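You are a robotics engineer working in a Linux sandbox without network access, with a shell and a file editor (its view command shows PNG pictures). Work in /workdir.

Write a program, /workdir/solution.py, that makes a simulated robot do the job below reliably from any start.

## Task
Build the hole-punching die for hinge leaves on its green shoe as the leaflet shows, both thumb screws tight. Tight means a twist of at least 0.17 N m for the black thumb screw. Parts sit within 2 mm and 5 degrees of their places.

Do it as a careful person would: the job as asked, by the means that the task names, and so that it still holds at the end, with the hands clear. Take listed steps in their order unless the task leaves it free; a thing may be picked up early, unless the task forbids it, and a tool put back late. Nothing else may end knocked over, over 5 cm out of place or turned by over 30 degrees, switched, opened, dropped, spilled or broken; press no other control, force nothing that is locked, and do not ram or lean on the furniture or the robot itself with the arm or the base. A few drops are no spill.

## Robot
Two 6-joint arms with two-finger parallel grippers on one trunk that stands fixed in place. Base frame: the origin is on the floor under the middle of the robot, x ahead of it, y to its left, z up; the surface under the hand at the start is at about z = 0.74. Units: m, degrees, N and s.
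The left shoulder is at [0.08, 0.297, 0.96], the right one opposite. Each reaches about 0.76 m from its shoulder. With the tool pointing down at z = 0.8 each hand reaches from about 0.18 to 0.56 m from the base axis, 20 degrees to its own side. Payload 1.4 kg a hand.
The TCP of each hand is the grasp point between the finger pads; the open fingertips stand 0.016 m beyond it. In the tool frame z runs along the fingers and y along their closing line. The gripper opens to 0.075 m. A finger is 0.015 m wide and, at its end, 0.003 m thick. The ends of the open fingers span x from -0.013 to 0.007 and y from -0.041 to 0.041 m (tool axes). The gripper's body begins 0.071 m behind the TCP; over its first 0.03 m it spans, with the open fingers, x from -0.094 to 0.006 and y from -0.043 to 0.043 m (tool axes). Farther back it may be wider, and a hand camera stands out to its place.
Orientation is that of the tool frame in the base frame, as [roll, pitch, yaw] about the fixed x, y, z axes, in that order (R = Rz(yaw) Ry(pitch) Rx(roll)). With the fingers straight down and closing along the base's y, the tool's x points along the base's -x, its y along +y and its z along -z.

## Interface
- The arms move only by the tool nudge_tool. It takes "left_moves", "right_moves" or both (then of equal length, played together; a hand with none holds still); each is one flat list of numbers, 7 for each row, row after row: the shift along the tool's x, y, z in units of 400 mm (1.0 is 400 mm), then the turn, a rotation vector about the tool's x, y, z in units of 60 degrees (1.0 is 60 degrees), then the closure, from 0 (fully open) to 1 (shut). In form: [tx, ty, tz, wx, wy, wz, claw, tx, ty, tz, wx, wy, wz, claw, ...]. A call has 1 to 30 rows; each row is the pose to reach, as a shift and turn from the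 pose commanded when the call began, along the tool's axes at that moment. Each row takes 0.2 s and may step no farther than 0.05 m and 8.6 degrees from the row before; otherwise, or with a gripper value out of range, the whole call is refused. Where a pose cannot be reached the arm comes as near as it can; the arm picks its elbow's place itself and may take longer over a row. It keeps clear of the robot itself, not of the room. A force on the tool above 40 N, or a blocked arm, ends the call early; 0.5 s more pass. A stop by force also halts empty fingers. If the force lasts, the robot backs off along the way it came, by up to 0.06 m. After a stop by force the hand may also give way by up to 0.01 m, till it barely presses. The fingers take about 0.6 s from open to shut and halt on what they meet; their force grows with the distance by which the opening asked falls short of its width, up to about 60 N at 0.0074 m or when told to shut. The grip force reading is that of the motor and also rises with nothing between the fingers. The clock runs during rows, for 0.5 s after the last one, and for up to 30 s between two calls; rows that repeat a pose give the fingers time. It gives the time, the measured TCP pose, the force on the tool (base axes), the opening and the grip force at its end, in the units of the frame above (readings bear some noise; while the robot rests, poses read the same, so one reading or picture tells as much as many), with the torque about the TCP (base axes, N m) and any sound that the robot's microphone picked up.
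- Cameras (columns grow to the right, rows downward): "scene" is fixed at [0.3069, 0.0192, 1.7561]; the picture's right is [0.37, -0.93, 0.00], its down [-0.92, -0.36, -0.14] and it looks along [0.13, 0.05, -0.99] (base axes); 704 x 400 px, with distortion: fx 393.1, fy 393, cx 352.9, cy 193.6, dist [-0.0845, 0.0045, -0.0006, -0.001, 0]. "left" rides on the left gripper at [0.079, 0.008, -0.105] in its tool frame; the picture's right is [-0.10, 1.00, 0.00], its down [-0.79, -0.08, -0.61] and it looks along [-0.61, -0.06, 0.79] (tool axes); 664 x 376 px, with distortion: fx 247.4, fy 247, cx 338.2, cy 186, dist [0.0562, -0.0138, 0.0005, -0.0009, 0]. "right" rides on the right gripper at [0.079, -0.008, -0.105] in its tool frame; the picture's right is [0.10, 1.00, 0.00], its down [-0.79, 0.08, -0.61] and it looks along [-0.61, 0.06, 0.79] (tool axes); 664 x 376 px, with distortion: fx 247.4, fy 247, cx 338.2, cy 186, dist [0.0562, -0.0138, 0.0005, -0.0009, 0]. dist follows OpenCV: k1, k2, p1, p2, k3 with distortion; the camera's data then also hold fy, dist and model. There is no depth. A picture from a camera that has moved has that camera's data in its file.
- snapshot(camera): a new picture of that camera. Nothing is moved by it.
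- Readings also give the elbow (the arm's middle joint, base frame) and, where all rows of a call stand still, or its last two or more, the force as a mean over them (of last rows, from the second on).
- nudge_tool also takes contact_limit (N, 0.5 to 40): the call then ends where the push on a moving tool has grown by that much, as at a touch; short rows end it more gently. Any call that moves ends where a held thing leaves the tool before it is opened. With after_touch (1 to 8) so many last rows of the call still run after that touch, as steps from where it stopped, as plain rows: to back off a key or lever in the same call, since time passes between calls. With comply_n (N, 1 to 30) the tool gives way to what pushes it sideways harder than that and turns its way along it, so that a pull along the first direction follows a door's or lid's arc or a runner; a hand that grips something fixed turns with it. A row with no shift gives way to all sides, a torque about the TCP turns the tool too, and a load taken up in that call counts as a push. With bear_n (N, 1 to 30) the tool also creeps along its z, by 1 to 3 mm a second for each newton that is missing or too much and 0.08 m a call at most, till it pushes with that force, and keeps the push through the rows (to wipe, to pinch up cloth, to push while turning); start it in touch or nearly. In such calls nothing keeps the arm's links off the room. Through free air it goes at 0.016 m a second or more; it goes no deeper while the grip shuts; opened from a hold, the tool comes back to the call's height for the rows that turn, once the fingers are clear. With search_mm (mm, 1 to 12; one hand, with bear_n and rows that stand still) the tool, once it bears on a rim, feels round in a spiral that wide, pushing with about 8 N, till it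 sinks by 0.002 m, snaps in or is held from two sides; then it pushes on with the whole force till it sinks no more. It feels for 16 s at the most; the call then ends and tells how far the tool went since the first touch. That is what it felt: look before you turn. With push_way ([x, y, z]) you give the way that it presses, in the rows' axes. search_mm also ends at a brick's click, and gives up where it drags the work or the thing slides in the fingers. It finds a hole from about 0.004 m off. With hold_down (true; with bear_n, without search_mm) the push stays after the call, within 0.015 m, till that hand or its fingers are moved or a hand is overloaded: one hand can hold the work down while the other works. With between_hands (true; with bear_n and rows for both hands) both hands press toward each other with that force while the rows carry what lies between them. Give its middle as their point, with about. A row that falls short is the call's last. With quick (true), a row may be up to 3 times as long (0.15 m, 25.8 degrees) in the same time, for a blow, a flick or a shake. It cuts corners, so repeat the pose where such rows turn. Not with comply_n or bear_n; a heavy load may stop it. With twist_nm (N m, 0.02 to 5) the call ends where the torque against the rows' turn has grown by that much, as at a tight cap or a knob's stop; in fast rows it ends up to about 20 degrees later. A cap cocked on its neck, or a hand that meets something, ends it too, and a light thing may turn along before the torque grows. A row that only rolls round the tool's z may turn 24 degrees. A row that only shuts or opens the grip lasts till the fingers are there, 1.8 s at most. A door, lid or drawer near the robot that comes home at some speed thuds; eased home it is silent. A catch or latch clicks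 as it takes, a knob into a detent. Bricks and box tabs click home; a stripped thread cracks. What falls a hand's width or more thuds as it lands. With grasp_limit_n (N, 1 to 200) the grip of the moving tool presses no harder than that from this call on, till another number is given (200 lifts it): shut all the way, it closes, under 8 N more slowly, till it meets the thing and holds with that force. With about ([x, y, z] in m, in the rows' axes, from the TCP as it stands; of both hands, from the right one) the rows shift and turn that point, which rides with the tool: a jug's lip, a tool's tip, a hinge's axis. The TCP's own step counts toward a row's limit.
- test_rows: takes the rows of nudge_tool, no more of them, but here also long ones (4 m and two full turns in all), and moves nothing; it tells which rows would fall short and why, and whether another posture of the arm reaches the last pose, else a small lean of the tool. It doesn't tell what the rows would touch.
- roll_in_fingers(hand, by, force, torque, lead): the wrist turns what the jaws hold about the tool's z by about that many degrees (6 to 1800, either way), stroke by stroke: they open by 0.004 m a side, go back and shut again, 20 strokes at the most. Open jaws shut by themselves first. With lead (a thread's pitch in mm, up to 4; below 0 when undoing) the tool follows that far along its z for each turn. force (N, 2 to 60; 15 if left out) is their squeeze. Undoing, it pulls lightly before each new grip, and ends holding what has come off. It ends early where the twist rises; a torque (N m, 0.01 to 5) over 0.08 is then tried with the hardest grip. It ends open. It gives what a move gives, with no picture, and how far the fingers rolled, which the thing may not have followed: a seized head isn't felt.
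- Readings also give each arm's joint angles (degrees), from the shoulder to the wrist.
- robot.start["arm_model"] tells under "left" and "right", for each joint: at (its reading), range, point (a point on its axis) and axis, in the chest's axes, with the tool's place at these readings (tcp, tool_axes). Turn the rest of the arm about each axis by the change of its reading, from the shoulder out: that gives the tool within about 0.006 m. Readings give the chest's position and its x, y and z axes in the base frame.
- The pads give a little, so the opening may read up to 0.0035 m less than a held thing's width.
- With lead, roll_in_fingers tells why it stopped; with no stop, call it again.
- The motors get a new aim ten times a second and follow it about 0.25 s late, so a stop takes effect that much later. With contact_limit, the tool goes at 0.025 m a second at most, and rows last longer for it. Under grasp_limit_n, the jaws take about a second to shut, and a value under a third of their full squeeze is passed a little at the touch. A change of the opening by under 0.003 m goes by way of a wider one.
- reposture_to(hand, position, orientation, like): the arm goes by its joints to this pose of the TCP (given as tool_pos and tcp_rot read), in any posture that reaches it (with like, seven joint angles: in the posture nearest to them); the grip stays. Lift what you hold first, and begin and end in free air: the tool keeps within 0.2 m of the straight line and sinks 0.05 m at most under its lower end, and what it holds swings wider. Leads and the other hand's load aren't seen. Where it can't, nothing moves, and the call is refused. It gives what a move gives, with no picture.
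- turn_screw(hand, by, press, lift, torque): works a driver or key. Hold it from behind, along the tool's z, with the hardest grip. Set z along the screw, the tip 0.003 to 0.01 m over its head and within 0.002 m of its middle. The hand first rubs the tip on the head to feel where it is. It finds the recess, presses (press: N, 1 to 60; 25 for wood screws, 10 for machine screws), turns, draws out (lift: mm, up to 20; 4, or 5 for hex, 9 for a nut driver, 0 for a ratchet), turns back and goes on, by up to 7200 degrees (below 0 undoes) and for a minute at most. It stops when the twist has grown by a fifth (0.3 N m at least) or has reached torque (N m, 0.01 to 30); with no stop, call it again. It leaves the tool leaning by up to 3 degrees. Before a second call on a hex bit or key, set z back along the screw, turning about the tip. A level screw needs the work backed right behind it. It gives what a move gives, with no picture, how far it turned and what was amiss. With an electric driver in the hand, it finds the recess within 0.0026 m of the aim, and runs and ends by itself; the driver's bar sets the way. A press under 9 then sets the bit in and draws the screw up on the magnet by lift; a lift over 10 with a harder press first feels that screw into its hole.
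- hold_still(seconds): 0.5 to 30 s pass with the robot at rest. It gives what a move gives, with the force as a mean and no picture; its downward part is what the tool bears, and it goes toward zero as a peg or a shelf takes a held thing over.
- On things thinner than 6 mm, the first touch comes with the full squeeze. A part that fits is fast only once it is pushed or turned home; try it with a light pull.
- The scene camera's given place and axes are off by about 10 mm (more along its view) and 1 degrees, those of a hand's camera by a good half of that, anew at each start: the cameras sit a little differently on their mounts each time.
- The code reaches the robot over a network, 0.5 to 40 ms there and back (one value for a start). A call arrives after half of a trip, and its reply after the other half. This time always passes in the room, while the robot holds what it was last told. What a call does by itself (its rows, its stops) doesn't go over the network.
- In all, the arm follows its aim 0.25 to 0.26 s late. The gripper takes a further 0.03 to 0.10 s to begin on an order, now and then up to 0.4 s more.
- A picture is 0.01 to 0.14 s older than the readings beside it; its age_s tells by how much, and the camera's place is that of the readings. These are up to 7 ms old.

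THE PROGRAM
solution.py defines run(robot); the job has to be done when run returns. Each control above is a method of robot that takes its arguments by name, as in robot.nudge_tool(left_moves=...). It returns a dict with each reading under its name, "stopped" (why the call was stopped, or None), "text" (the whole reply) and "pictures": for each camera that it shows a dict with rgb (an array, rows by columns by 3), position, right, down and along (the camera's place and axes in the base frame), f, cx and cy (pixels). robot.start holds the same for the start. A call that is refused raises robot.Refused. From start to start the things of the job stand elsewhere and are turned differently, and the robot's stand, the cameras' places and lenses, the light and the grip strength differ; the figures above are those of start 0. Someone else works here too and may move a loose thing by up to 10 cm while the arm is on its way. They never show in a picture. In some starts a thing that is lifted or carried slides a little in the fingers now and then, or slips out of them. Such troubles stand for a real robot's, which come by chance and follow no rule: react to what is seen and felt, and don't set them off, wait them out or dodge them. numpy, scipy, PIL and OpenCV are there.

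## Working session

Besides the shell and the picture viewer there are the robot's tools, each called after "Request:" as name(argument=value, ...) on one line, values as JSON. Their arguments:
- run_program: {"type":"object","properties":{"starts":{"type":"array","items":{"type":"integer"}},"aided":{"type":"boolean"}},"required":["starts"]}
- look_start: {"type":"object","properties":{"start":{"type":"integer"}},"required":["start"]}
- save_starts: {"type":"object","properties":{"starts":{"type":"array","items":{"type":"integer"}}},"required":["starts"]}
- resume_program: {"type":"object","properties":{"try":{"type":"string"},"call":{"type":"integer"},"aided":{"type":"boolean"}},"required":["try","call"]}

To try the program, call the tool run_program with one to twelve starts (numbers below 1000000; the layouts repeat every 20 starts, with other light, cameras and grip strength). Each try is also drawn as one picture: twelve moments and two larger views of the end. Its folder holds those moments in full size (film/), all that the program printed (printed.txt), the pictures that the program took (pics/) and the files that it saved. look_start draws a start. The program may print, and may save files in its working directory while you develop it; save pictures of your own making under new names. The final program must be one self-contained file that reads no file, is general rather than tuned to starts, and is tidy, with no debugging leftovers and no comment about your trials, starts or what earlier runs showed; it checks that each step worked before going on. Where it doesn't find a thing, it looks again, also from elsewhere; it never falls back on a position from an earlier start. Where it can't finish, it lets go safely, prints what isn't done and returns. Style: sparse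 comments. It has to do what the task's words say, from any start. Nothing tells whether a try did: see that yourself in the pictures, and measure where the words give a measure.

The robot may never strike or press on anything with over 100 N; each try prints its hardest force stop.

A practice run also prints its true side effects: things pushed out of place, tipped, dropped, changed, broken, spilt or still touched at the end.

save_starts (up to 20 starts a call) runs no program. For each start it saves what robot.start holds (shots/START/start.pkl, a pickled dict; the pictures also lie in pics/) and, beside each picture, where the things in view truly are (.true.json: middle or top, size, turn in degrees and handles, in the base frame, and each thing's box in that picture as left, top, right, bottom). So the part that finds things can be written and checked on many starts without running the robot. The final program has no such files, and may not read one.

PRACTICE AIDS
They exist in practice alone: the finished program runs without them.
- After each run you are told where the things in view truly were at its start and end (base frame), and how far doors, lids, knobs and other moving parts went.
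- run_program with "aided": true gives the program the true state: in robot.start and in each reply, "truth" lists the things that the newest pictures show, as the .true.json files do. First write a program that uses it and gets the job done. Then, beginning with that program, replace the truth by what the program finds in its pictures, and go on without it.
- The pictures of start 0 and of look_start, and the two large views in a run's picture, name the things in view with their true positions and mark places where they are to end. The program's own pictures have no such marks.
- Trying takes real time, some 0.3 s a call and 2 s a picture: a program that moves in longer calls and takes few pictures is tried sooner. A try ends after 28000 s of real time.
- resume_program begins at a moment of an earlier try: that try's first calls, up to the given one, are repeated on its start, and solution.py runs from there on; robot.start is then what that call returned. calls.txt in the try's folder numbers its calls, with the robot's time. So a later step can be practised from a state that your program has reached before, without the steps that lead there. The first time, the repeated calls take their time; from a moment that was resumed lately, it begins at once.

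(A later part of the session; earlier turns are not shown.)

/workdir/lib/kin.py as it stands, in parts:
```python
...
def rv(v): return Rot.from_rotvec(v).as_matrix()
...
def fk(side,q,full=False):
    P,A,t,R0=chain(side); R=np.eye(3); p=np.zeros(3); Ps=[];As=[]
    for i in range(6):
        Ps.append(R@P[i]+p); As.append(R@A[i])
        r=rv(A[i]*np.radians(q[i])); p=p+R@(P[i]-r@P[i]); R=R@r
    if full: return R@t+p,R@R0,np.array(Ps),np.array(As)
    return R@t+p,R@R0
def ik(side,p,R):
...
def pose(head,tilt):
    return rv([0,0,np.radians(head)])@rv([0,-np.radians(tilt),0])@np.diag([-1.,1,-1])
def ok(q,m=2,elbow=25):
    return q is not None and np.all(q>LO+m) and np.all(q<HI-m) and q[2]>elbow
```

```bash
cd /workdir; cat > lib/dev.py <<'E'
import pickle, time, numpy as np
from kin import *
np.set_printoptions(precision=4,suppress=True,linewidth=170)
class Log:
    def __init__(s,robot):
        s.r=robot; s.log=[('start',{},robot.start)]; s.start=robot.start; s.Refused=robot.Refused
    def __getattr__(s,n):
        def f(**k):
            r=getattr(s.r,n)(**k); s.log.append((n,k,r)); return r
        return f
    def note(s,**k): s.log.append(('note',k,{}))
    def save(s): pickle.dump(s.log,open('log.pkl','wb'))
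class Arm:
    def __init__(s,robot,side):
        s.r=robot; s.side=side; s.read(robot.start); s.cp,s.cR=s.p.copy(),s.R.copy(); s.claw=0
    def read(s,r):
        s.last=r; s.p=np.array(r[s.side+'_tool_pos']); s.R=Rot.from_euler('xyz',r[s.side+'_tcp_rot'],degrees=True).as_matrix()
        s.q=np.delete(r[s.side+'_joint angles'],2); s.w=r[s.side+'_grip_width']; s.f=np.array(r[s.side+'_wrist_force'])
    def rows(s,poses,claw=None,**k):
        if claw is not None: s.claw=claw
        for i in range(0,len(poses),30):
            m=[]
            for p,R in poses[i:i+30]:
                m+=list(s.cR.T@(p-s.cp)/.4)+list(Rot.from_matrix(s.cR.T@R).as_rotvec(degrees=True)/60)+[s.claw]
            r=s.r.nudge_tool(**{s.side+'_moves':[float(x) for x in m]},**k); s.read(r); s.cp,s.cR=np.array(p),R
            if r['stopped']: print('STOPPED',r['stopped']); break
        return r
    def line(s,p,R,step=.04,ang=7,p0=None,R0=None):
        p0=s.cp if p0 is None else p0; R0=s.cR if R0 is None else R0
        p=np.array(p); w=Rot.from_matrix(R0.T@R).as_rotvec(); n=max(1,int(np.ceil(max(np.linalg.norm(p-p0)/step,np.degrees(np.linalg.norm(w))/ang))))
        return [(p0+(p-p0)*k/n,R0@rv(w*k/n)) for k in range(1,n+1)]
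    def go(s,p,R,hold=2,step=.04,**k):
        assert ok(ik(s.side,np.array(p),R),0,16),(p,ik(s.side,np.array(p),R))
        L=s.line(p,R,step); return s.rows(L+[L[-1]]*hold,**k)
    def cq(s): return ik(s.side,s.cp,s.cR)
    def snap(s,cam=None): return s.r.snapshot(camera=cam or s.side)
E
cat > solution.py <<'E'
import sys; sys.path.insert(0,'/workdir/lib')
from dev import *
def run(robot):
    robot=Log(robot)
    try: main(robot)
    finally: robot.save()
def main(robot):
    L,R=Arm(robot,'left'),Arm(robot,'right')
    R.go([.3,-.3,.98],pose(0,0))
    def show(a,t): print(t,a.last['t'],'dq',a.q-a.cq(),'dp',(a.p-a.cp)*1000,'f',a.f)
    L.go([.48,.07,.88],pose(-20,10),hold=0); show(L,'go')
    for i in range(4): L.read(robot.hold_still(seconds=.5)); show(L,'hold')
    q0=L.cq()
    for j in range(6):
        for d in (.3,.6,1,2,1.7,1.4,1,0,-1,0):
            q=q0.copy(); q[j]+=d
            L.rows([fk('left',q)]*2); print(j,d,'q-q0',L.q-q0,L.f)
    for p,h,t in [([.48,.07,.88],-20,10),([.5,.05,.83],0,12),([.5,.05,.81],-30,15),([.48,.05,.83],0,-0+10),([.45,.05,.86],0,0),([.45,.05,.86],-60,0),([.42,.08,.9],-30,-15),([.5,.3,.9],0,5),([.42,.3,.86],0,0),([.36,.17,.82],0,0),([.32,.1,.83],0,0),([.5,.2,.9],0,30),([.55,.1,.95],0,45)]:
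        L.go(p,pose(h,t),hold=3); show(L,'view'); L.snap()
    L.go([.3,.3,.98],pose(0,0))
    for p,h,t in [([.42,-.27,.83],0,0),([.48,-.25,.83],0,5),([.55,-.114,.83],0,15),([.48,0,.85],20,15)]:
        R.go(p,pose(h,t),hold=3); show(R,'view'); R.snap()
E
```

```text
(no output)
```

Request:
run_program(starts=[0])

```text
start 0: the program crashed; ended at 77 s after 78 calls; force stops 0; side effects: none; picture: runs/004_start0/film.png
truly, at the start (base frame, m): guide pillar middle [0.535, 0.38, 0.794], turned -90.0 degrees; dowel middle [0.535, 0.27, 0.766], turned -90.0 degrees; red die spring middle [0.327, 0.079, 0.763], turned 47.0 degrees; guide pillar middle [0.535, 0.32, 0.794], turned -90.0 degrees; dowel middle [0.535, 0.225, 0.766], turned -90.0 degrees; red die spring middle [0.594, 0.181, 0.763], turned 21.0 degrees; black die plate middle [0.416, -0.271, 0.763], turned -92.0 degrees; gold die bush middle [0.325, 0.253, 0.749], turned 68.0 degrees; hole punch middle [0.37, 0.261, 0.76], turned 102.0 degrees; gold die bush middle [0.606, 0.023, 0.749], turned 16.0 degrees; hole punch middle [0.449, 0.025, 0.76], turned -137.0 degrees; gold die bush middle [0.666, 0.104, 0.749], turned -34.0 degrees; hole punch middle [0.375, 0.056, 0.76], turned 165.0 degrees; silver punch plate middle [0.485, -0.247, 0.763], turned -86.0 degrees; blue top plate middle [0.57, -0.114, 0.754], turned -99.0 degrees; black thumb screw middle [0.338, 0.311, 0.759], turned 18.0 degrees
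truly, at the end (base frame, m): guide pillar middle [0.535, 0.38, 0.794], turned -90.0 degrees; red die spring middle [0.327, 0.079, 0.763], turned 47.0 degrees; guide pillar middle [0.535, 0.32, 0.794], turned -90.0 degrees; red die spring middle [0.594, 0.181, 0.763], turned 21.0 degrees; black die plate middle [0.416, -0.271, 0.763], turned -92.0 degrees; hole punch middle [0.449, 0.025, 0.76], turned -137.0 degrees; gold die bush middle [0.666, 0.104, 0.749], turned -34.0 degrees; hole punch middle [0.375, 0.056, 0.76], turned 165.0 degrees; silver punch plate middle [0.485, -0.247, 0.763], turned -86.0 degrees; blue top plate middle [0.57, -0.114, 0.754], turned -99.0 degrees; black thumb screw middle [0.338, 0.311, 0.759], turned 18.0 degrees; black thumb screw middle [0.36, 0.173, 0.759], turned 74.0 degrees; leaflet middle [0.821, 0.064, 0.873], turned -92.0 degrees
1.7 q-q0 [-0.1518  0.6423 -0.1515 -0.0973  1.4375  0.1748] [ 1.  -0.9 -0.3]
4 1.4 q-q0 [-0.1518  0.6423 -0.1515 -0.0973  1.4375  0.1748] [ 0.9 -0.2 -0.5]
4 1 q-q0 [-0.1518  0.5423 -0.2515 -0.0973  1.3375  0.1748] [ 2.9 -1.6  0.9]
4 0 q-q0 [-0.1518  0.5423 -0.2515 -0.0973  0.5375  0.1748] [ 3.5 -1.6 -0.4]
4 -1 q-q0 [-0.1518  0.5423 -0.1515 -0.0973 -0.3625  0.1748] [-0.8  1.  -0.9]
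4 0 q-q0 [-0.1518  0.5423 -0.1515 -0.0973 -0.2625  0.1748] [ 1.2 -0.3  0. ]
5 0.3 q-q0 [-0.1518  0.5423 -0.1515 -0.0973 -0.2625  0.1748] [ 1.2  0.5 -0.7]
5 0.6 q-q0 [-0.1518  0.5423 -0.1515 -0.0973 -0.2625  0.1748] [ 1.2 -0.5 -0.7]
5 1 q-q0 [-0.1518  0.5423 -0.1515 -0.0973 -0.2625  0.2748] [ 1.1 -1.2  0.8]
5 2 q-q0 [-0.2518  0.5423 -0.1515 -0.0973 -0.3625  1.2748] [ 1.  -1.5  0.7]
5 1.7 q-q0 [-0.1518  0.5423 -0.1515 -0.0973 -0.2625  1.2748] [-1.1  1.  -0.1]
5 1.4 q-q0 [-0.1518  0.5423 -0.1515 -0.0973 -0.2625  1.2748] [-0.7  0.7 -0.6]
5 1 q-q0 [-0.1518  0.5423 -0.1515 -0.0973 -0.2625  1.2748] [-1.9  1.6 -0.7]
5 0 q-q0 [-0.1518  0.5423 -0.1515 -0.0973 -0.2625  0.6748] [-1.3  0.8 -0.2]
5 -1 q-q0 [-0.1518  0.5423 -0.2515 -0.0973 -0.2625 -0.3252] [1.5 0.1 0.2]
5 0 q-q0 [-0.1518  0.5423 -0.1515 -0.0973 -0.2625 -0.3252] [-1.6  0.6 -1.2]
view 65.9 dq [-0.0518  0.5423 -0.2515 -0.0973 -0.2625 -0.3252] dp [ 0.8  0.1 -3.3] f [-1.2  0.3 -1.5]
view 67.7 dq [-0.3379 -1.2697  1.1284  0.6589 -0.5103 -0.3027] dp [-3.8  3.8  5.7] f [-4.6  3.5 -0.6]
view 69.8 dq [-0.404   2.0643 -0.9175  0.7529  0.6025  0.7825] dp [ -1.7   5.7 -13.9] f [ 5.4 -2.5 -0.7]
view 72.0 dq [-0.3176  1.8276  0.5065 -0.6448 -0.2685 -0.4399] dp [ -2.8   4.  -17. ] f [ 1.  -0.2 -0.9]
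view 73.6 dq [-0.3435 -1.5559  1.2315 -0.6756  0.5    -0.3435] dp [2.5 3.4 6.6] f [-6.4  3.9 -1. ]
view 76.7 dq [-0.3645  1.048  -1.0554  0.8074  0.4     0.5355] dp [ 0.9  4.  -3.5] f [ 3.5 -1.9  0.3]
Traceback (most recent call last):
  File "solution.py", line 5, in run
    try: main(robot)
         ~~~~^^^^^^^
  File "solution.py", line 19, in main
    L.go(p,pose(h,t),hold=3); show(L,'view'); L.snap()
    ~~~~^^^^^^^^^^^^^^^^^^^^
  File "/workdir/lib/dev.py", line 33, in go
    assert ok(ik(s.side,np.array(p),R),0,16),(p,ik(s.side,np.array(p),R))
           ~~^^^^^^^^^^^^^^^^^^^^^^^^^^^^^^^
AssertionError: ([0.42, 0.08, 0.9], None)
```

```bash
cd /workdir; head -45 runs/004_start0/printed.txt | cut -c1-110; ls runs/004_start0/pics/*.png; python3 -c "
import cv2, numpy as np, glob
f=sorted(glob.glob('runs/004_start0/pics/0[1-9]*left.png'))
g=[cv2.imread(i) for i in f]
cv2.imwrite('w/a.png',np.vstack([np.hstack(g[0:2]),np.hstack(g[2:4]),np.hstack(g[4:6])]))
"
```

```text
go 4.5 dq [-0.3518 -1.3577  1.5485 -0.7973 -0.6625  0.5748] dp [-1.   1.3  4.3] f [-3.9  2.7 -0.5]
hold 5.5 dq [-0.3518 -1.2577  1.4485 -0.7973 -0.6625  0.4748] dp [-0.9  0.7  3.7] f [-4.6  3.1 -1.5]
hold 6.5 dq [-0.3518 -1.2577  1.4485 -0.7973 -0.6625  0.4748] dp [-0.9  0.7  3.7] f [-4.5  2.7 -1.1]
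hold 7.6 dq [-0.2518 -1.2577  1.3485 -0.7973 -0.6625  0.4748] dp [-0.9  0.6  3.8] f [-4.   1.9 -1.1]
hold 8.6 dq [-0.2518 -1.2577  1.3485 -0.6973 -0.6625  0.4748] dp [-0.8  0.5  3.8] f [-4.2  3.2 -1. ]
0 0.3 q-q0 [-0.2518 -1.1577  0.5485 -0.3973 -0.6625  0.3748] [-5.3  4.4 -0.9]
0 0.6 q-q0 [ 0.1482 -1.0577  0.2485 -0.1973 -0.5625  0.3748] [-2.3  0.6  0.6]
0 1 q-q0 [ 0.5482 -1.0577  0.2485 -0.1973 -0.5625  0.4748] [0.2 0.5 1.3]
0 2 q-q0 [ 1.6482 -1.0577  0.2485 -0.1973 -0.4625  0.4748] [-1.1  0.7  1. ]
0 1.7 q-q0 [ 1.6482 -1.0577  0.2485 -0.1973 -0.4625  0.3748] [-0.6  0.  -0.2]
0 1.4 q-q0 [ 1.4482 -1.0577  0.2485 -0.1973 -0.3625  0.2748] [-1.2  0.6 -0.2]
0 1 q-q0 [ 1.2482 -1.0577  0.3485 -0.1973 -0.3625  0.2748] [-1.7  0.  -0.5]
0 0 q-q0 [ 0.3482 -1.0577  0.3485 -0.1973 -0.2625  0.2748] [-1.   0.   0.9]
0 -1 q-q0 [-0.7518 -1.0577  0.3485 -0.0973 -0.3625  0.1748] [-6.1  1.8 -0.2]
0 0 q-q0 [-0.3518 -1.0577  0.2485 -0.0973 -0.2625  0.2748] [-1.5  1.1 -0.3]
1 0.3 q-q0 [-0.3518 -0.9577  0.2485 -0.0973 -0.2625  0.2748] [-3.   1.7  0.9]
1 0.6 q-q0 [-0.3518 -0.9577  0.3485 -0.1973 -0.2625  0.2748] [0.9 0.  0.7]
1 1 q-q0 [-0.3518 -0.4577  0.4485 -0.1973 -0.3625  0.2748] [-4.2  3.  -0.2]
1 2 q-q0 [-0.3518  0.6423  0.4485 -0.1973 -0.2625  0.2748] [-3.7  2.4 -0.4]
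1 1.7 q-q0 [-0.3518  0.7423  0.1485 -0.0973 -0.2625  0.2748] [-7.7  3.7 -1.7]
1 1.4 q-q0 [-0.3518  0.7423  0.1485 -0.0973 -0.2625  0.2748] [-0.2 -0.1  0.6]
1 1 q-q0 [-0.3518  0.7423  0.0485  0.1027 -0.2625  0.2748] [-5.1  3.5 -1.7]
1 0 q-q0 [-0.3518  0.7423 -0.0515  0.1027 -0.2625  0.2748] [ 4.7 -2.1  1.1]
1 -1 q-q0 [-0.3518  0.6423 -0.0515  0.2027 -0.2625  0.2748] [ 3.8 -1.7 -0.1]
1 0 q-q0 [-0.2518  0.7423 -0.0515  0.1027 -0.2625  0.2748] [ 3.9 -1.3  0.7]
2 0.3 q-q0 [-0.2518  0.7423  0.3485  0.0027 -0.3625  0.2748] [ 4.6 -1.9  0.7]
2 0.6 q-q0 [-0.2518  0.7423  0.3485  0.0027 -0.2625  0.2748] [ 0.2  0.2 -0.5]
2 1 q-q0 [-0.2518  0.7423  0.8485  0.0027 -0.2625  0.2748] [ 4.6 -2.3 -0.2]
2 2 q-q0 [-0.2518  0.7423  1.6485  0.1027 -0.2625  0.2748] [ 4.1 -2.3  0.3]
2 1.7 q-q0 [-0.2518  0.7423  1.7485  0.0027 -0.2625  0.2748] [-1.6  1.3 -0.6]
2 1.4 q-q0 [-0.2518  0.7423  1.6485  0.0027 -0.2625  0.2748] [ 0.4  1.5 -0.6]
2 1 q-q0 [-0.2518  0.6423  1.6485  0.0027 -0.2625  0.1748] [0.2 0.6 0.3]
2 0 q-q0 [-0.2518  0.6423  0.1485  0.0027 -0.2625  0.1748] [ 0.3 -0.5 -0.5]
2 -1 q-q0 [-0.2518  0.6423 -0.3515  0.0027 -0.2625  0.1748] [-2.3  1.6 -2.2]
2 0 q-q0 [-0.2518  0.6423 -0.3515  0.0027 -0.2625  0.1748] [ 1.3 -0.1  0.2]
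3 0.3 q-q0 [-0.2518  0.6423 -0.1515  0.0027 -0.2625  0.1748] [ 3.8 -2.   1.1]
3 0.6 q-q0 [-0.2518  0.6423 -0.2515  0.7027 -0.2625  0.1748] [ 0.9  0.4 -1. ]
3 1 q-q0 [-0.2518  0.6423 -0.1515  0.7027 -0.2625  0.1748] [ 1.5 -0.4  0.6]
3 2 q-q0 [-0.2518  0.6423 -0.1515  1.9027 -0.2625  0.1748] [-2.4  1.7 -2.1]
3 1.7 q-q0 [-0.1518  0.6423 -0.2515  2.1027 -0.2625  0.1748] [ 3.5 -1.7  0. ]
3 1.4 q-q0 [-0.1518  0.6423 -0.1515  2.0027 -0.2625  0.1748] [-0.6  0.2 -1.3]
3 1 q-q0 [-0.2518  0.6423 -0.1515  2.0027 -0.2625  0.1748] [-1.1  0.7 -0.3]
3 0 q-q0 [-0.1518  0.6423 -0.1515  0.8027 -0.2625  0.1748] [ 2.2 -0.4  1. ]
3 -1 q-q0 [-0.2518  0.6423 -0.1515 -0.0973 -0.2625  0.1748] [ 0.1  0.1 -0.1]
3 0 q-q0 [-0.2518  0.6423 -0.1515 -0.0973 -0.2625  0.1748] [ 0.8 -0.5  0.1]
runs/004_start0/pics/000_left.png
runs/004_start0/pics/000_right.png
runs/004_start0/pics/000_scene.png
runs/004_start0/pics/080_left.png
runs/004_start0/pics/082_left.png
runs/004_start0/pics/084_left.png
runs/004_start0/pics/087_left.png
runs/004_start0/pics/089_left.png
runs/004_start0/pics/091_left.png
```

View /workdir/w/a.png

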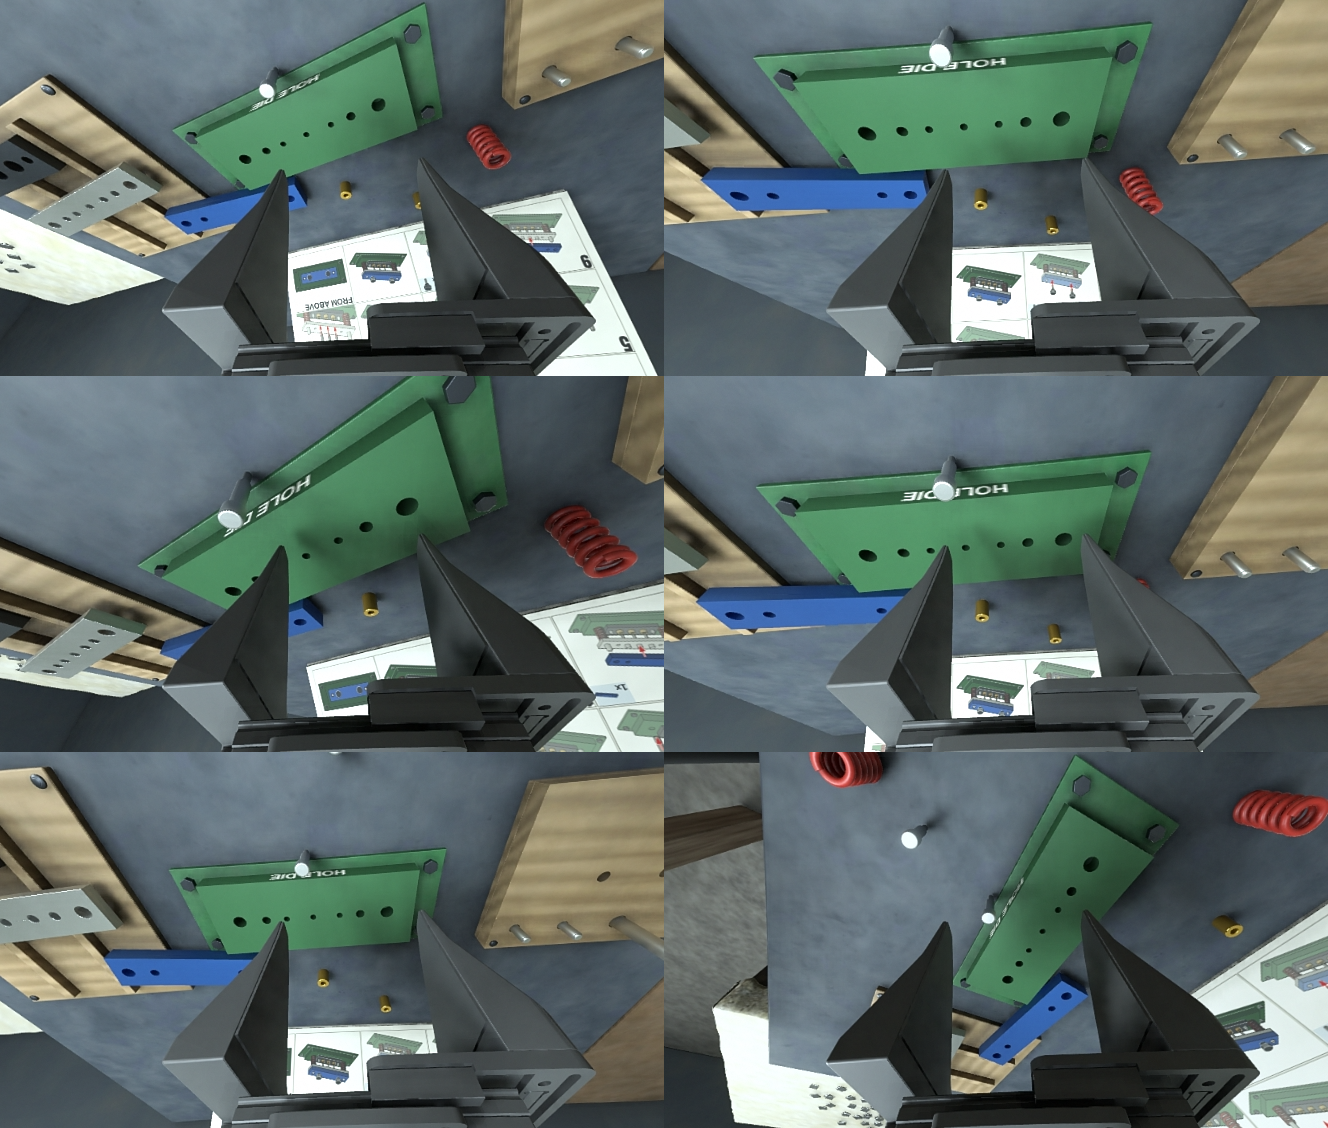

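```bash
cd /workdir; cat > solution.py <<'E'
import sys; sys.path.insert(0,'/workdir/lib')
from dev import *
def run(robot):
    robot=Log(robot); t=time.time()
    try: main(robot)
    finally: robot.save(); print('real',t,time.time()-t)
def main(robot):
    rng=np.random.default_rng(1)
    L,R=Arm(robot,'left'),Arm(robot,'right')
    T=robot.start['truth']
    pl=min([t['centre'] for t in T if t['name']=='guide pillar'],key=lambda c:c[1])
    shoe=np.array([pl[0]-.03,pl[1]-.295,.765])
    L.go([.3,.33,.98],pose(0,0)); R.go([.3,-.33,.98],pose(0,0)); robot.snapshot(camera='scene')
    for a in (L,R):
        s=SIDE[a.side]; n=0
        for c in (0,.25,.5,.75,1,0):
            a.rows([(a.cp,a.cR)]*2,claw=c); a.snap()
        while n<24:
            h=-s*rng.uniform(-20,80); t=rng.uniform(-10,45); Rm=pose(h,t)
            d=np.array([rng.uniform(-.45,-.15),rng.uniform(-.2,.2),1]); d=Rm@d/np.linalg.norm(d)
            p=shoe-d*rng.uniform(.17,.3)-Rm@[.079,0,-.105]
            if p[2]<.86 or p[2]>1.0 or p[0]>shoe[0]+.04 or not ok(ik(a.side,p,Rm),6,35): continue
            if not all(ok(ik(a.side,*x),1,20) for x in a.line(p,Rm)): continue
            if (p+Rm@[.079,0,-.105])[0]<.22: continue
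            a.go(p,Rm); a.snap(); n+=1
        a.go([.3,.33*s,.98],pose(0,0))
E
```

```text
(no output)
```

Request:
run_program(starts=[0,4,13], aided=true)

```text
start 0: the program ran to its end; ended at 127 s after 125 calls; force stops 0; side effects: none; picture: runs/005_start0/film.png
truly, at the start (base frame, m): guide pillar middle [0.535, 0.38, 0.794], turned -90.0 degrees; dowel middle [0.535, 0.27, 0.766], turned -90.0 degrees; red die spring middle [0.327, 0.079, 0.763], turned 47.0 degrees; guide pillar middle [0.535, 0.32, 0.794], turned -90.0 degrees; dowel middle [0.535, 0.225, 0.766], turned -90.0 degrees; red die spring middle [0.594, 0.181, 0.763], turned 21.0 degrees; black die plate middle [0.416, -0.271, 0.763], turned -92.0 degrees; gold die bush middle [0.325, 0.253, 0.749], turned 68.0 degrees; hole punch middle [0.37, 0.261, 0.76], turned 102.0 degrees; gold die bush middle [0.606, 0.023, 0.749], turned 16.0 degrees; hole punch middle [0.449, 0.025, 0.76], turned -137.0 degrees; gold die bush middle [0.666, 0.104, 0.749], turned -34.0 degrees; hole punch middle [0.375, 0.056, 0.76], turned 165.0 degrees; silver punch plate middle [0.485, -0.247, 0.763], turned -86.0 degrees; blue top plate middle [0.57, -0.114, 0.754], turned -99.0 degrees; black thumb screw middle [0.338, 0.311, 0.759], turned 18.0 degrees
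truly, at the end (base frame, m): guide pillar middle [0.535, 0.38, 0.794], turned -90.0 degrees; dowel middle [0.535, 0.27, 0.766], turned -90.0 degrees; red die spring middle [0.327, 0.079, 0.763], turned 47.0 degrees; guide pillar middle [0.535, 0.32, 0.794], turned -90.0 degrees; dowel middle [0.535, 0.225, 0.766], turned -90.0 degrees; red die spring middle [0.594, 0.181, 0.763], turned 21.0 degrees; black die plate middle [0.416, -0.271, 0.763], turned -92.0 degrees; gold die bush middle [0.325, 0.253, 0.749], turned 68.0 degrees; gold die bush middle [0.606, 0.023, 0.749], turned 16.0 degrees; hole punch middle [0.449, 0.025, 0.76], turned -137.0 degrees; gold die bush middle [0.666, 0.104, 0.749], turned -34.0 degrees; hole punch middle [0.375, 0.056, 0.76], turned 165.0 degrees; silver punch plate middle [0.485, -0.247, 0.763], turned -86.0 degrees; blue top plate middle [0.57, -0.114, 0.754], turned -99.0 degrees; black thumb screw middle [0.338, 0.311, 0.759], turned 18.0 degrees; black thumb screw middle [0.36, 0.173, 0.759], turned 74.0 degrees
real 1797880778.7149856 176.23063683509827

start 4: the program ran to its end; ended at 125 s after 125 calls; force stops 0; side effects: none; picture: runs/005_start4/film.png
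truly, at the start (base frame, m): guide pillar middle [0.585, 0.28, 0.794], turned -90.0 degrees; dowel middle [0.585, 0.17, 0.766], turned -90.0 degrees; red die spring middle [0.372, 0.045, 0.763], turned -43.0 degrees; guide pillar middle [0.585, 0.22, 0.794], turned -90.0 degrees; dowel middle [0.585, 0.125, 0.766], turned -90.0 degrees; red die spring middle [0.33, -0.185, 0.763], turned -7.0 degrees; black die plate middle [0.47, -0.345, 0.763], turned -90.0 degrees; gold die bush middle [0.435, -0.037, 0.749], turned -37.0 degrees; hole punch middle [0.652, 0.049, 0.76], turned 71.0 degrees; gold die bush middle [0.706, -0.126, 0.749], turned -147.0 degrees; hole punch middle [0.413, 0.227, 0.76], turned 99.0 degrees; gold die bush middle [0.646, -0.152, 0.749], turned 46.0 degrees; hole punch middle [0.491, -0.093, 0.76], turned 46.0 degrees; silver punch plate middle [0.537, -0.349, 0.763], turned -90.0 degrees; blue top plate middle [0.429, -0.153, 0.747], turned 97.0 degrees; black thumb screw middle [0.41, 0.304, 0.759], turned 178.0 degrees
truly, at the end (base frame, m): guide pillar middle [0.585, 0.28, 0.794], turned -90.0 degrees; dowel middle [0.585, 0.17, 0.766], turned -90.0 degrees; red die spring middle [0.372, 0.045, 0.763], turned -43.0 degrees; guide pillar middle [0.585, 0.22, 0.794], turned -90.0 degrees; dowel middle [0.585, 0.125, 0.766], turned -90.0 degrees; red die spring middle [0.33, -0.185, 0.763], turned -7.0 degrees; black die plate middle [0.47, -0.345, 0.763], turned -90.0 degrees; gold die bush middle [0.435, -0.037, 0.749], turned -37.0 degrees; hole punch middle [0.652, 0.049, 0.76], turned 71.0 degrees; gold die bush middle [0.706, -0.126, 0.749], turned -147.0 degrees; hole punch middle [0.413, 0.227, 0.76], turned 99.0 degrees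; gold die bush middle [0.646, -0.152, 0.749], turned 46.0 degrees; hole punch middle [0.491, -0.093, 0.76], turned 46.0 degrees; silver punch plate middle [0.537, -0.349, 0.763], turned -90.0 degrees; blue top plate middle [0.429, -0.153, 0.747], turned 97.0 degrees; black thumb screw middle [0.46, 0.05, 0.759], turned 157.0 degrees
real 1797880778.6883292 180.20651245117188

start 13: the program ran to its end; ended at 125 s after 125 calls; force stops 0; side effects: none; picture: runs/005_start13/film.png
truly, at the start (base frame, m): guide pillar middle [0.435, 0.38, 0.794], turned -90.0 degrees; dowel middle [0.435, 0.27, 0.766], turned -90.0 degrees; red die spring middle [0.299, 0.13, 0.763], turned -79.0 degrees; guide pillar middle [0.435, 0.32, 0.794], turned -90.0 degrees; dowel middle [0.435, 0.225, 0.766], turned -90.0 degrees; red die spring middle [0.513, 0.145, 0.763], turned -136.0 degrees; black die plate middle [0.316, -0.246, 0.763], turned -89.0 degrees; gold die bush middle [0.61, 0.2, 0.749], turned -109.0 degrees; hole punch middle [0.465, 0.297, 0.76], turned 100.0 degrees; gold die bush middle [0.465, -0.124, 0.749], turned -48.0 degrees; hole punch middle [0.226, 0.144, 0.76], turned 29.0 degrees; gold die bush middle [0.235, -0.21, 0.749], turned -113.0 degrees; hole punch middle [0.348, 0.177, 0.76], turned 112.0 degrees; silver punch plate middle [0.451, -0.252, 0.763], turned -87.0 degrees; blue top plate middle [0.284, -0.064, 0.75], turned 42.0 degrees; black thumb screw middle [0.258, 0.184, 0.759], turned -103.0 degrees
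truly, at the end (base frame, m): guide pillar middle [0.435, 0.38, 0.794], turned -90.0 degrees; dowel middle [0.435, 0.27, 0.766], turned -90.0 degrees; red die spring middle [0.299, 0.13, 0.763], turned -79.0 degrees; guide pillar middle [0.435, 0.32, 0.794], turned -90.0 degrees; dowel middle [0.435, 0.225, 0.766], turned -90.0 degrees; red die spring middle [0.513, 0.145, 0.763], turned -136.0 degrees; black die plate middle [0.316, -0.246, 0.763], turned -89.0 degrees; gold die bush middle [0.61, 0.2, 0.749], turned -109.0 degrees; hole punch middle [0.465, 0.297, 0.76], turned 100.0 degrees; gold die bush middle [0.465, -0.124, 0.749], turned -48.0 degrees; hole punch middle [0.226, 0.144, 0.76], turned 29.0 degrees; gold die bush middle [0.235, -0.21, 0.749], turned -113.0 degrees; hole punch middle [0.348, 0.177, 0.76], turned 112.0 degrees; silver punch plate middle [0.451, -0.252, 0.763], turned -87.0 degrees; blue top plate middle [0.284, -0.064, 0.75], turned 42.0 degrees; black thumb screw middle [0.258, 0.184, 0.759], turned -103.0 degrees
real 1797880778.7142613 174.62756490707397
```

```bash
cd /workdir; cat > lib/data.py <<'E'
import pickle, numpy as np, cv2
from kin import *
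np.set_printoptions(precision=4,suppress=True,linewidth=170)
def shots(run):
    log=pickle.load(open(f'/workdir/runs/{run}/log.pkl','rb')); out=[]; last=None; note={}
    for n,k,r in log:
        if n=='note': note=k; continue
        if 'left_tool_pos' in r: last=r
        if n=='snapshot':
            c=k['camera']; d=dict(cam=c,pic=r['pictures'][c],truth=r.get('truth'),note=note,last=last)
            if c!='scene':
                d.update(p=np.array(last[c+'_tool_pos']),R=Rot.from_euler('xyz',last[c+'_tcp_rot'],degrees=True).as_matrix(),q=np.delete(last[c+'_joint angles'],2),w=last[c+'_grip_width'],f=np.array(last[c+'_wrist_force']))
            out.append(d)
    return out
def grid(ims,n,name='/workdir/w/a.png',s=1,rgb=True):
    ims=[np.ascontiguousarray(i) for i in ims]
    ims=[np.dstack([i]*3) if i.ndim==2 else i for i in ims]
    h=max(i.shape[0] for i in ims); w=max(i.shape[1] for i in ims)
    ims=[np.pad(i,((0,h-i.shape[0]),(0,w-i.shape[1]),(0,0))) for i in ims]
    while len(ims)%n: ims.append(np.zeros_like(ims[0]))
    g=np.vstack([np.hstack(ims[i:i+n]) for i in range(0,len(ims),n)])
    if s!=1: g=cv2.resize(g,None,fx=s,fy=s,interpolation=cv2.INTER_CUBIC if s>1 else cv2.INTER_AREA)
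    cv2.imwrite(name,g[...,::-1] if rgb else g)
E
cat > w/t.py <<'E'
import sys; sys.path.insert(0,'/workdir/lib')
from data import *
S=shots('005_start0'); S4=shots('005_start4')
print([s.get('w') for s in S[1:7]])
grid([S[i]['pic']['rgb'][130:376,140:620] for i in (1,3,5)]+[S4[31]['pic']['rgb'][130:376,90:570]],2,s=1.6)
E
python3 w/t.py
```

```text
[0.0749, 0.056, 0.0379, 0.0192, 0.0, 0.075]
```

View /workdir/w/a.png

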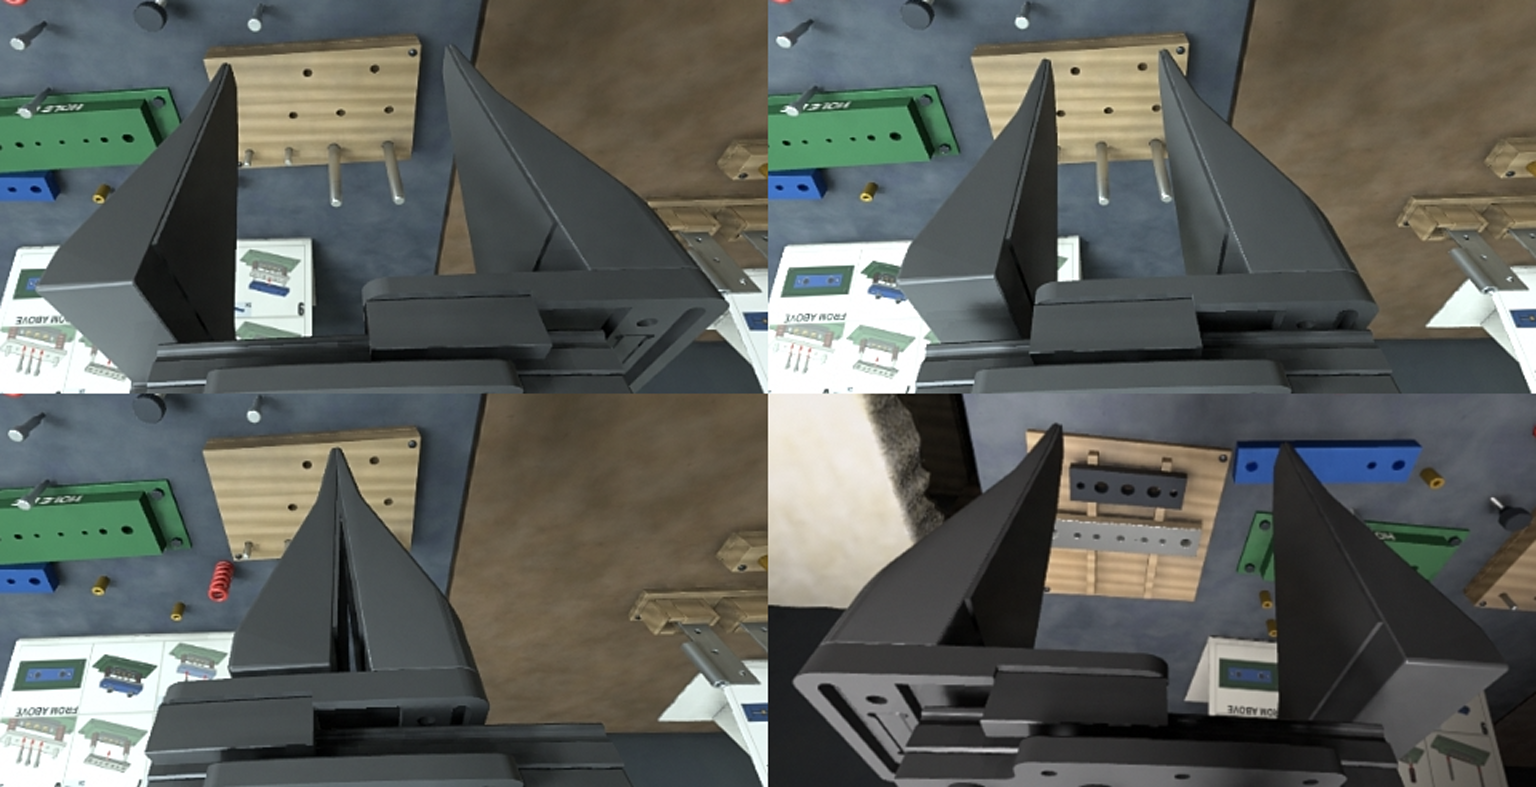

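```bash
cd /workdir; cat > lib/vis.py <<'E'
import numpy as np, cv2
from kin import *
class View:
    def __init__(s,pic):
        s.rgb=pic['rgb']; s.img=s.rgb.astype(np.float32); s.p=np.array(pic['position'],float)
        u,_,v=np.linalg.svd(np.array([pic['right'],pic['down'],pic['along']]).T); s.R=u@v
        s.f=np.array([pic['f'],pic['fy']]); s.c=np.array([pic['cx'],pic['cy']]); s.d=np.array(pic['dist']); s.h,s.w=s.rgb.shape[:2]
    def cam(s,C):
        z=np.maximum(C[...,2],1e-3); x=C[...,0]/z; y=C[...,1]/z; r=np.minimum(x*x+y*y,3.); k1,k2,p1,p2,k3=s.d
        k=1+r*(k1+r*(k2+r*k3))
        return np.stack([x*k+2*p1*x*y+p2*(r+2*x*x),y*k+p1*(r+2*y*y)+2*p2*x*y],-1)*s.f+s.c
    def proj(s,X): return s.cam((np.asarray(X)-s.p)@s.R)
    def ray(s,uv):
        K=np.array([[s.f[0],0,s.c[0]],[0,s.f[1],s.c[1]],[0,0,1]])
        n=cv2.undistortPointsIter(np.asarray(uv,float).reshape(-1,1,2),K,s.d,None,None,(3,20,1e-9)).reshape(-1,2)
        return np.c_[n,np.ones(len(n))]@s.R.T
    def plane(s,uv,z):
        d=s.ray(uv); return s.p+d*((z-s.p[2])/d[:,2])[:,None]
    def sample(s,uv,img=None):
        uv=uv.astype(np.float32); return cv2.remap(s.img if img is None else img,uv[...,0],uv[...,1],cv2.INTER_LINEAR,borderMode=cv2.BORDER_REPLICATE)
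    def move(s,d,pivot):
        r=rv(d[3:]); s.p=r@(s.p-pivot)+pivot+d[:3]; s.R=r@s.R
def search(v,uv,n,rad,pol):
    k=np.arange(-2*rad-2,2*rad+3)*.5; t=n[:,::-1]*[1,-1]
    P=uv[:,None]+n[:,None]*k[None,:,None]
    I=(v.sample(P)*2+v.sample(P+t[:,None]*.8)+v.sample(P-t[:,None]*.8))/4
    G=I[:,2:]-I[:,:-2]; g=np.linalg.norm(G,axis=2); g=np.where(pol[:,None]*G.sum(2)>=0,g,0); k=k[1:-1]
    pk=(g[:,1:-1]>=g[:,:-2])&(g[:,1:-1]>g[:,2:])
    sc=np.sqrt(g[:,1:-1])*pk*np.exp(-.5*(k[1:-1]/(.7*rad))**2); j=sc.argmax(1)+1; i=np.arange(len(j))
    a,b,c=g[i,j-1],g[i,j],g[i,j+1]
    return k[j]+.25*(a-c)/np.minimum(a-2*b+c,-1e-6), b*(sc.max(1)>0)
def seg(a,b,n):
    a,b=np.array(a,float),np.array(b,float); t=(np.arange(n)+.5)/n
    return a+(b-a)*t[:,None],np.tile((b-a)/np.linalg.norm(b-a),(n,1))
def circ(x,y,z,r,n):
    a=np.arange(n)*2*np.pi/n
    return np.c_[x+r*np.cos(a),y+r*np.sin(a),np.full(n,z)],np.c_[-np.sin(a),np.cos(a),0*a]
def rect(hx,hy,z,nx,ny):
    c=[(hx,-hy,z),(hx,hy,z),(-hx,hy,z),(-hx,-hy,z)]
    o=[seg(c[i],c[(i+1)%4],(ny,nx)[i%2]) for i in range(4)]
    return np.vstack([a for a,b in o]),np.vstack([b for a,b in o])
def inbox(eye,X,lo,hi):
    d=X-eye; d=np.where(abs(d)<1e-9,1e-9,d); a=(np.array(lo)-eye)/d; b=(np.array(hi)-eye)/d
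    t0=np.minimum(a,b).max(1); t1=np.maximum(a,b).min(1); return (t0<t1)&(t0<1-.001/np.linalg.norm(d,axis=1))&(t1>0)
def normals(v,X,T):
    uv=v.proj(X); t=v.proj(X+T*1e-4)-uv; t/=np.linalg.norm(t,axis=1)[:,None]+1e-12
    return uv,t[:,::-1]*[-1,1]
def draw(v,uv,s=1,col=(255,0,255),im=None):
    im=cv2.resize(v.rgb,None,fx=s,fy=s,interpolation=cv2.INTER_CUBIC) if im is None else im
    for u in (uv+.5)*s-.5: cv2.circle(im,(int(u[0]*16),int(u[1]*16)),12,col,-1,cv2.LINE_AA,4)
    return im
E
cat > w/t.py <<'E'
import sys; sys.path.insert(0,'/workdir/lib')
from data import *; from vis import *
S=shots('004_start0'); v=View(S[1]['pic'])
top=np.array([[138,66],[450,56],[427,159],[195,173.]]); holes=np.array([[867,133],[902,131],[929,129],[963,127],[998,124],[1026,122],[1061,119.]])-[664,0]
fl=np.array([[754,55],[1152,23],[1111,150],[786,78],[1127,52],[1102,142.]])-[664,0]
from scipy.optimize import least_squares
def f(x):
    w=View(S[1]['pic']); w.move(np.r_[0,0,0,x[:3]],w.p); P=w.plane(top,.765); d=[P[1]-P[0],P[2]-P[1],P[3]-P[2],P[0]-P[3]]
    return np.r_[(d[0]+d[2])[:2]*1000,d[0][0]*1000,d[1][1]*1000]
x=least_squares(f,np.zeros(3)).x; print(np.degrees(x),f(x)); v.move(np.r_[0,0,0,x],v.p)
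print(v.plane(top,.765)); print(v.plane(holes,.765)); print(v.plane(fl,.745))
print(v.plane([[980-664,206],[1052-664,231]],.759),v.plane([[940-664,52]],.781))
E
python3 w/t.py
```

```text
[ 4.1786 10.2532  4.7805] [0.302  0.7373 0.6496 1.5938]
[[ 0.431  -0.0347  0.765 ]
 [ 0.4316  0.1394  0.765 ]
 [ 0.5026  0.141   0.765 ]
 [ 0.5023 -0.0324  0.765 ]]
[[ 0.4713 -0.0159  0.765 ]
 [ 0.471   0.0063  0.765 ]
 [ 0.4705  0.0239  0.765 ]
 [ 0.4703  0.0464  0.765 ]
 [ 0.4694  0.0701  0.765 ]
 [ 0.4691  0.0892  0.765 ]
 [ 0.4684  0.1131  0.765 ]]
[[ 0.4289 -0.0698  0.745 ]
 [ 0.419   0.1681  0.745 ]
 [ 0.5082  0.1666  0.745 ]
 [ 0.4418 -0.0596  0.745 ]
 [ 0.4341  0.1574  0.745 ]
 [ 0.4998  0.1569  0.745 ]]
[[0.5494 0.0517 0.759 ]
 [0.5908 0.1213 0.759 ]] [[0.4227 0.0417 0.781 ]]
```

```bash
cd /workdir; cat > w/t.py <<'E'
import sys; sys.path.insert(0,'/workdir/lib')
from data import *; from vis import *
from scipy.optimize import least_squares
S=shots('004_start0')
O={0:((0,0),dict(h0=(245,159),h1=(266,150),h2=(283,144),h3=(306,134),h4=(331,124),h5=(351,116),h6=(378,104),tnr=(394,38),tfr=(416,129),fnl=(173,130),fnr=(425,3),ffr=(442,118),b1=(346,194),p1=(267,90),d1=(564,81),d2=(646,51))),
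1:((664,0),dict(h0=(867,133),h1=(902,131),h2=(929,129),h3=(963,127),h4=(998,124),h5=(1026,122),h6=(1061,119),tnl=(802,66),tnr=(1114,56),tfr=(1091,159),tfl=(859,173),fnl=(754,55),fnr=(1152,23),ffr=(1111,150),b1=(980,206),b2=(1052,231),p1=(940,54),d1=(1239,151),d2=(1306,148))),
2:((0,376),dict(h0=(232,591),h3=(306,556),h4=(338,541),h5=(366,526),h6=(406,507),tnr=(426,398),tfr=(471,531),fnl=(138,570),ffr=(507,503),b1=(371,611),p1=(230,518))),
5:((664,752),dict(h0=(1008,979),h1=(1018,964),h2=(1027,950),h3=(1043,931),h4=(1058,910),h5=(1071,891),h6=(1090,864),tnr=(1072,806),tfr=(1154,853),fnr=(1076,756),ffr=(1178,823),fnl=(953,983),p1=(988,917),p2=(910,840),b1=(1233,930)))}
def pts(m):
    a,b,c,hx,hy,fx,fy,z,x,y,yaw=m
    P={f'h{i}':(0,u,z) for i,u in enumerate([-a,-b,-c,0,c,b,a])}
    for n,sx in (('n',-1),('f',1)):
        for k,sy in (('l',-1),('r',1)): P['t'+n+k]=(sx*hx,sy*hy,z); P['f'+n+k]=(sx*fx,sy*fy,.745)
    P={k:rv([0,0,yaw])@p+[x,y,0] for k,p in P.items()}
    P.update(b1=(.606,.023,.759),b2=(.666,.104,.759),p1=(.449,.025,.781),p2=(.375,.056,.781),d1=(.535,.225,.784),d2=(.535,.27,.784)); return P
def f(x):
    P=pts(x[:11]); r=[]
    for j,(i,(off,o)) in enumerate(O.items()):
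        v=View(S[i]['pic']); v.move(x[11+6*j:17+6*j],v.p)
        r+=[(v.proj(np.array([P[k] for k in o]))-(np.array(list(o.values()))-off)).ravel()]
    return np.concatenate(r)
x=least_squares(f,np.r_[.07,.045,.026,.036,.09,.05,.11,.765,.5,.03,0,np.zeros(24)],loss='soft_l1').x
print(x[:11],np.abs(f(x)).mean()); d=x[11:].reshape(4,6); print(d[:,:3]*1000,np.degrees(d[:,3:]))
E
python3 w/t.py
```

```text
[ 0.0726  0.0467  0.0263  0.0416  0.0988  0.05    0.1259  0.7632  0.5056  0.0246 -0.0037] 2.15382223477082
[[ 0.0035 -2.4967  0.0452]
 [ 3.7362 -6.066   1.183 ]
 [ 0.1169 -2.9987 -0.0778]
 [-5.4079  1.2595  1.4624]] [[0.4957 1.4251 1.0856]
 [0.9011 1.7243 1.5289]
 [1.8792 1.9726 0.7308]
 [1.4804 0.7235 1.1664]]
```

```bash
cd /workdir; cat > w/t.py <<'E'
import sys; sys.path.insert(0,'/workdir/lib')
from data import *; from vis import *
S=shots('005_start0'); 
I=np.array([s['pic']['rgb'] for s in S[7:31]]).astype(np.float32)
m=np.mean(I,0); m=np.clip((m-30)*2.2,0,255).astype(np.uint8)
k=4; x0,y0=250,145
a=cv2.resize(m[y0:y0+180,x0:x0+350],None,fx=k,fy=k,interpolation=cv2.INTER_CUBIC)
for x in range(x0,x0+350,50): cv2.putText(a,str(x),(int((x-x0+.5)*k),12),0,.45,(255,255,0)); cv2.line(a,(int((x-x0+.5)*k),0),(int((x-x0+.5)*k),20),(255,255,0))
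for y in range(150,y0+180,25): cv2.putText(a,str(y),(0,int((y-y0+.5)*k)),0,.45,(255,255,0)); cv2.line(a,(0,int((y-y0+.5)*k)),(30,int((y-y0+.5)*k)),(255,255,0))
S12=cv2.imread('shots/12/pics/000_scene.png')[70:200,255:390,::-1]; S7=cv2.imread('shots/7/pics/000_scene.png')[70:200,235:370,::-1]
b=np.hstack([cv2.resize(np.clip(i*2.5,0,255).astype(np.uint8),None,fx=4,fy=4,interpolation=cv2.INTER_CUBIC) for i in (S12,S7)])
grid([a,b],1)
E
python3 w/t.py
```

```text
(no output)
```

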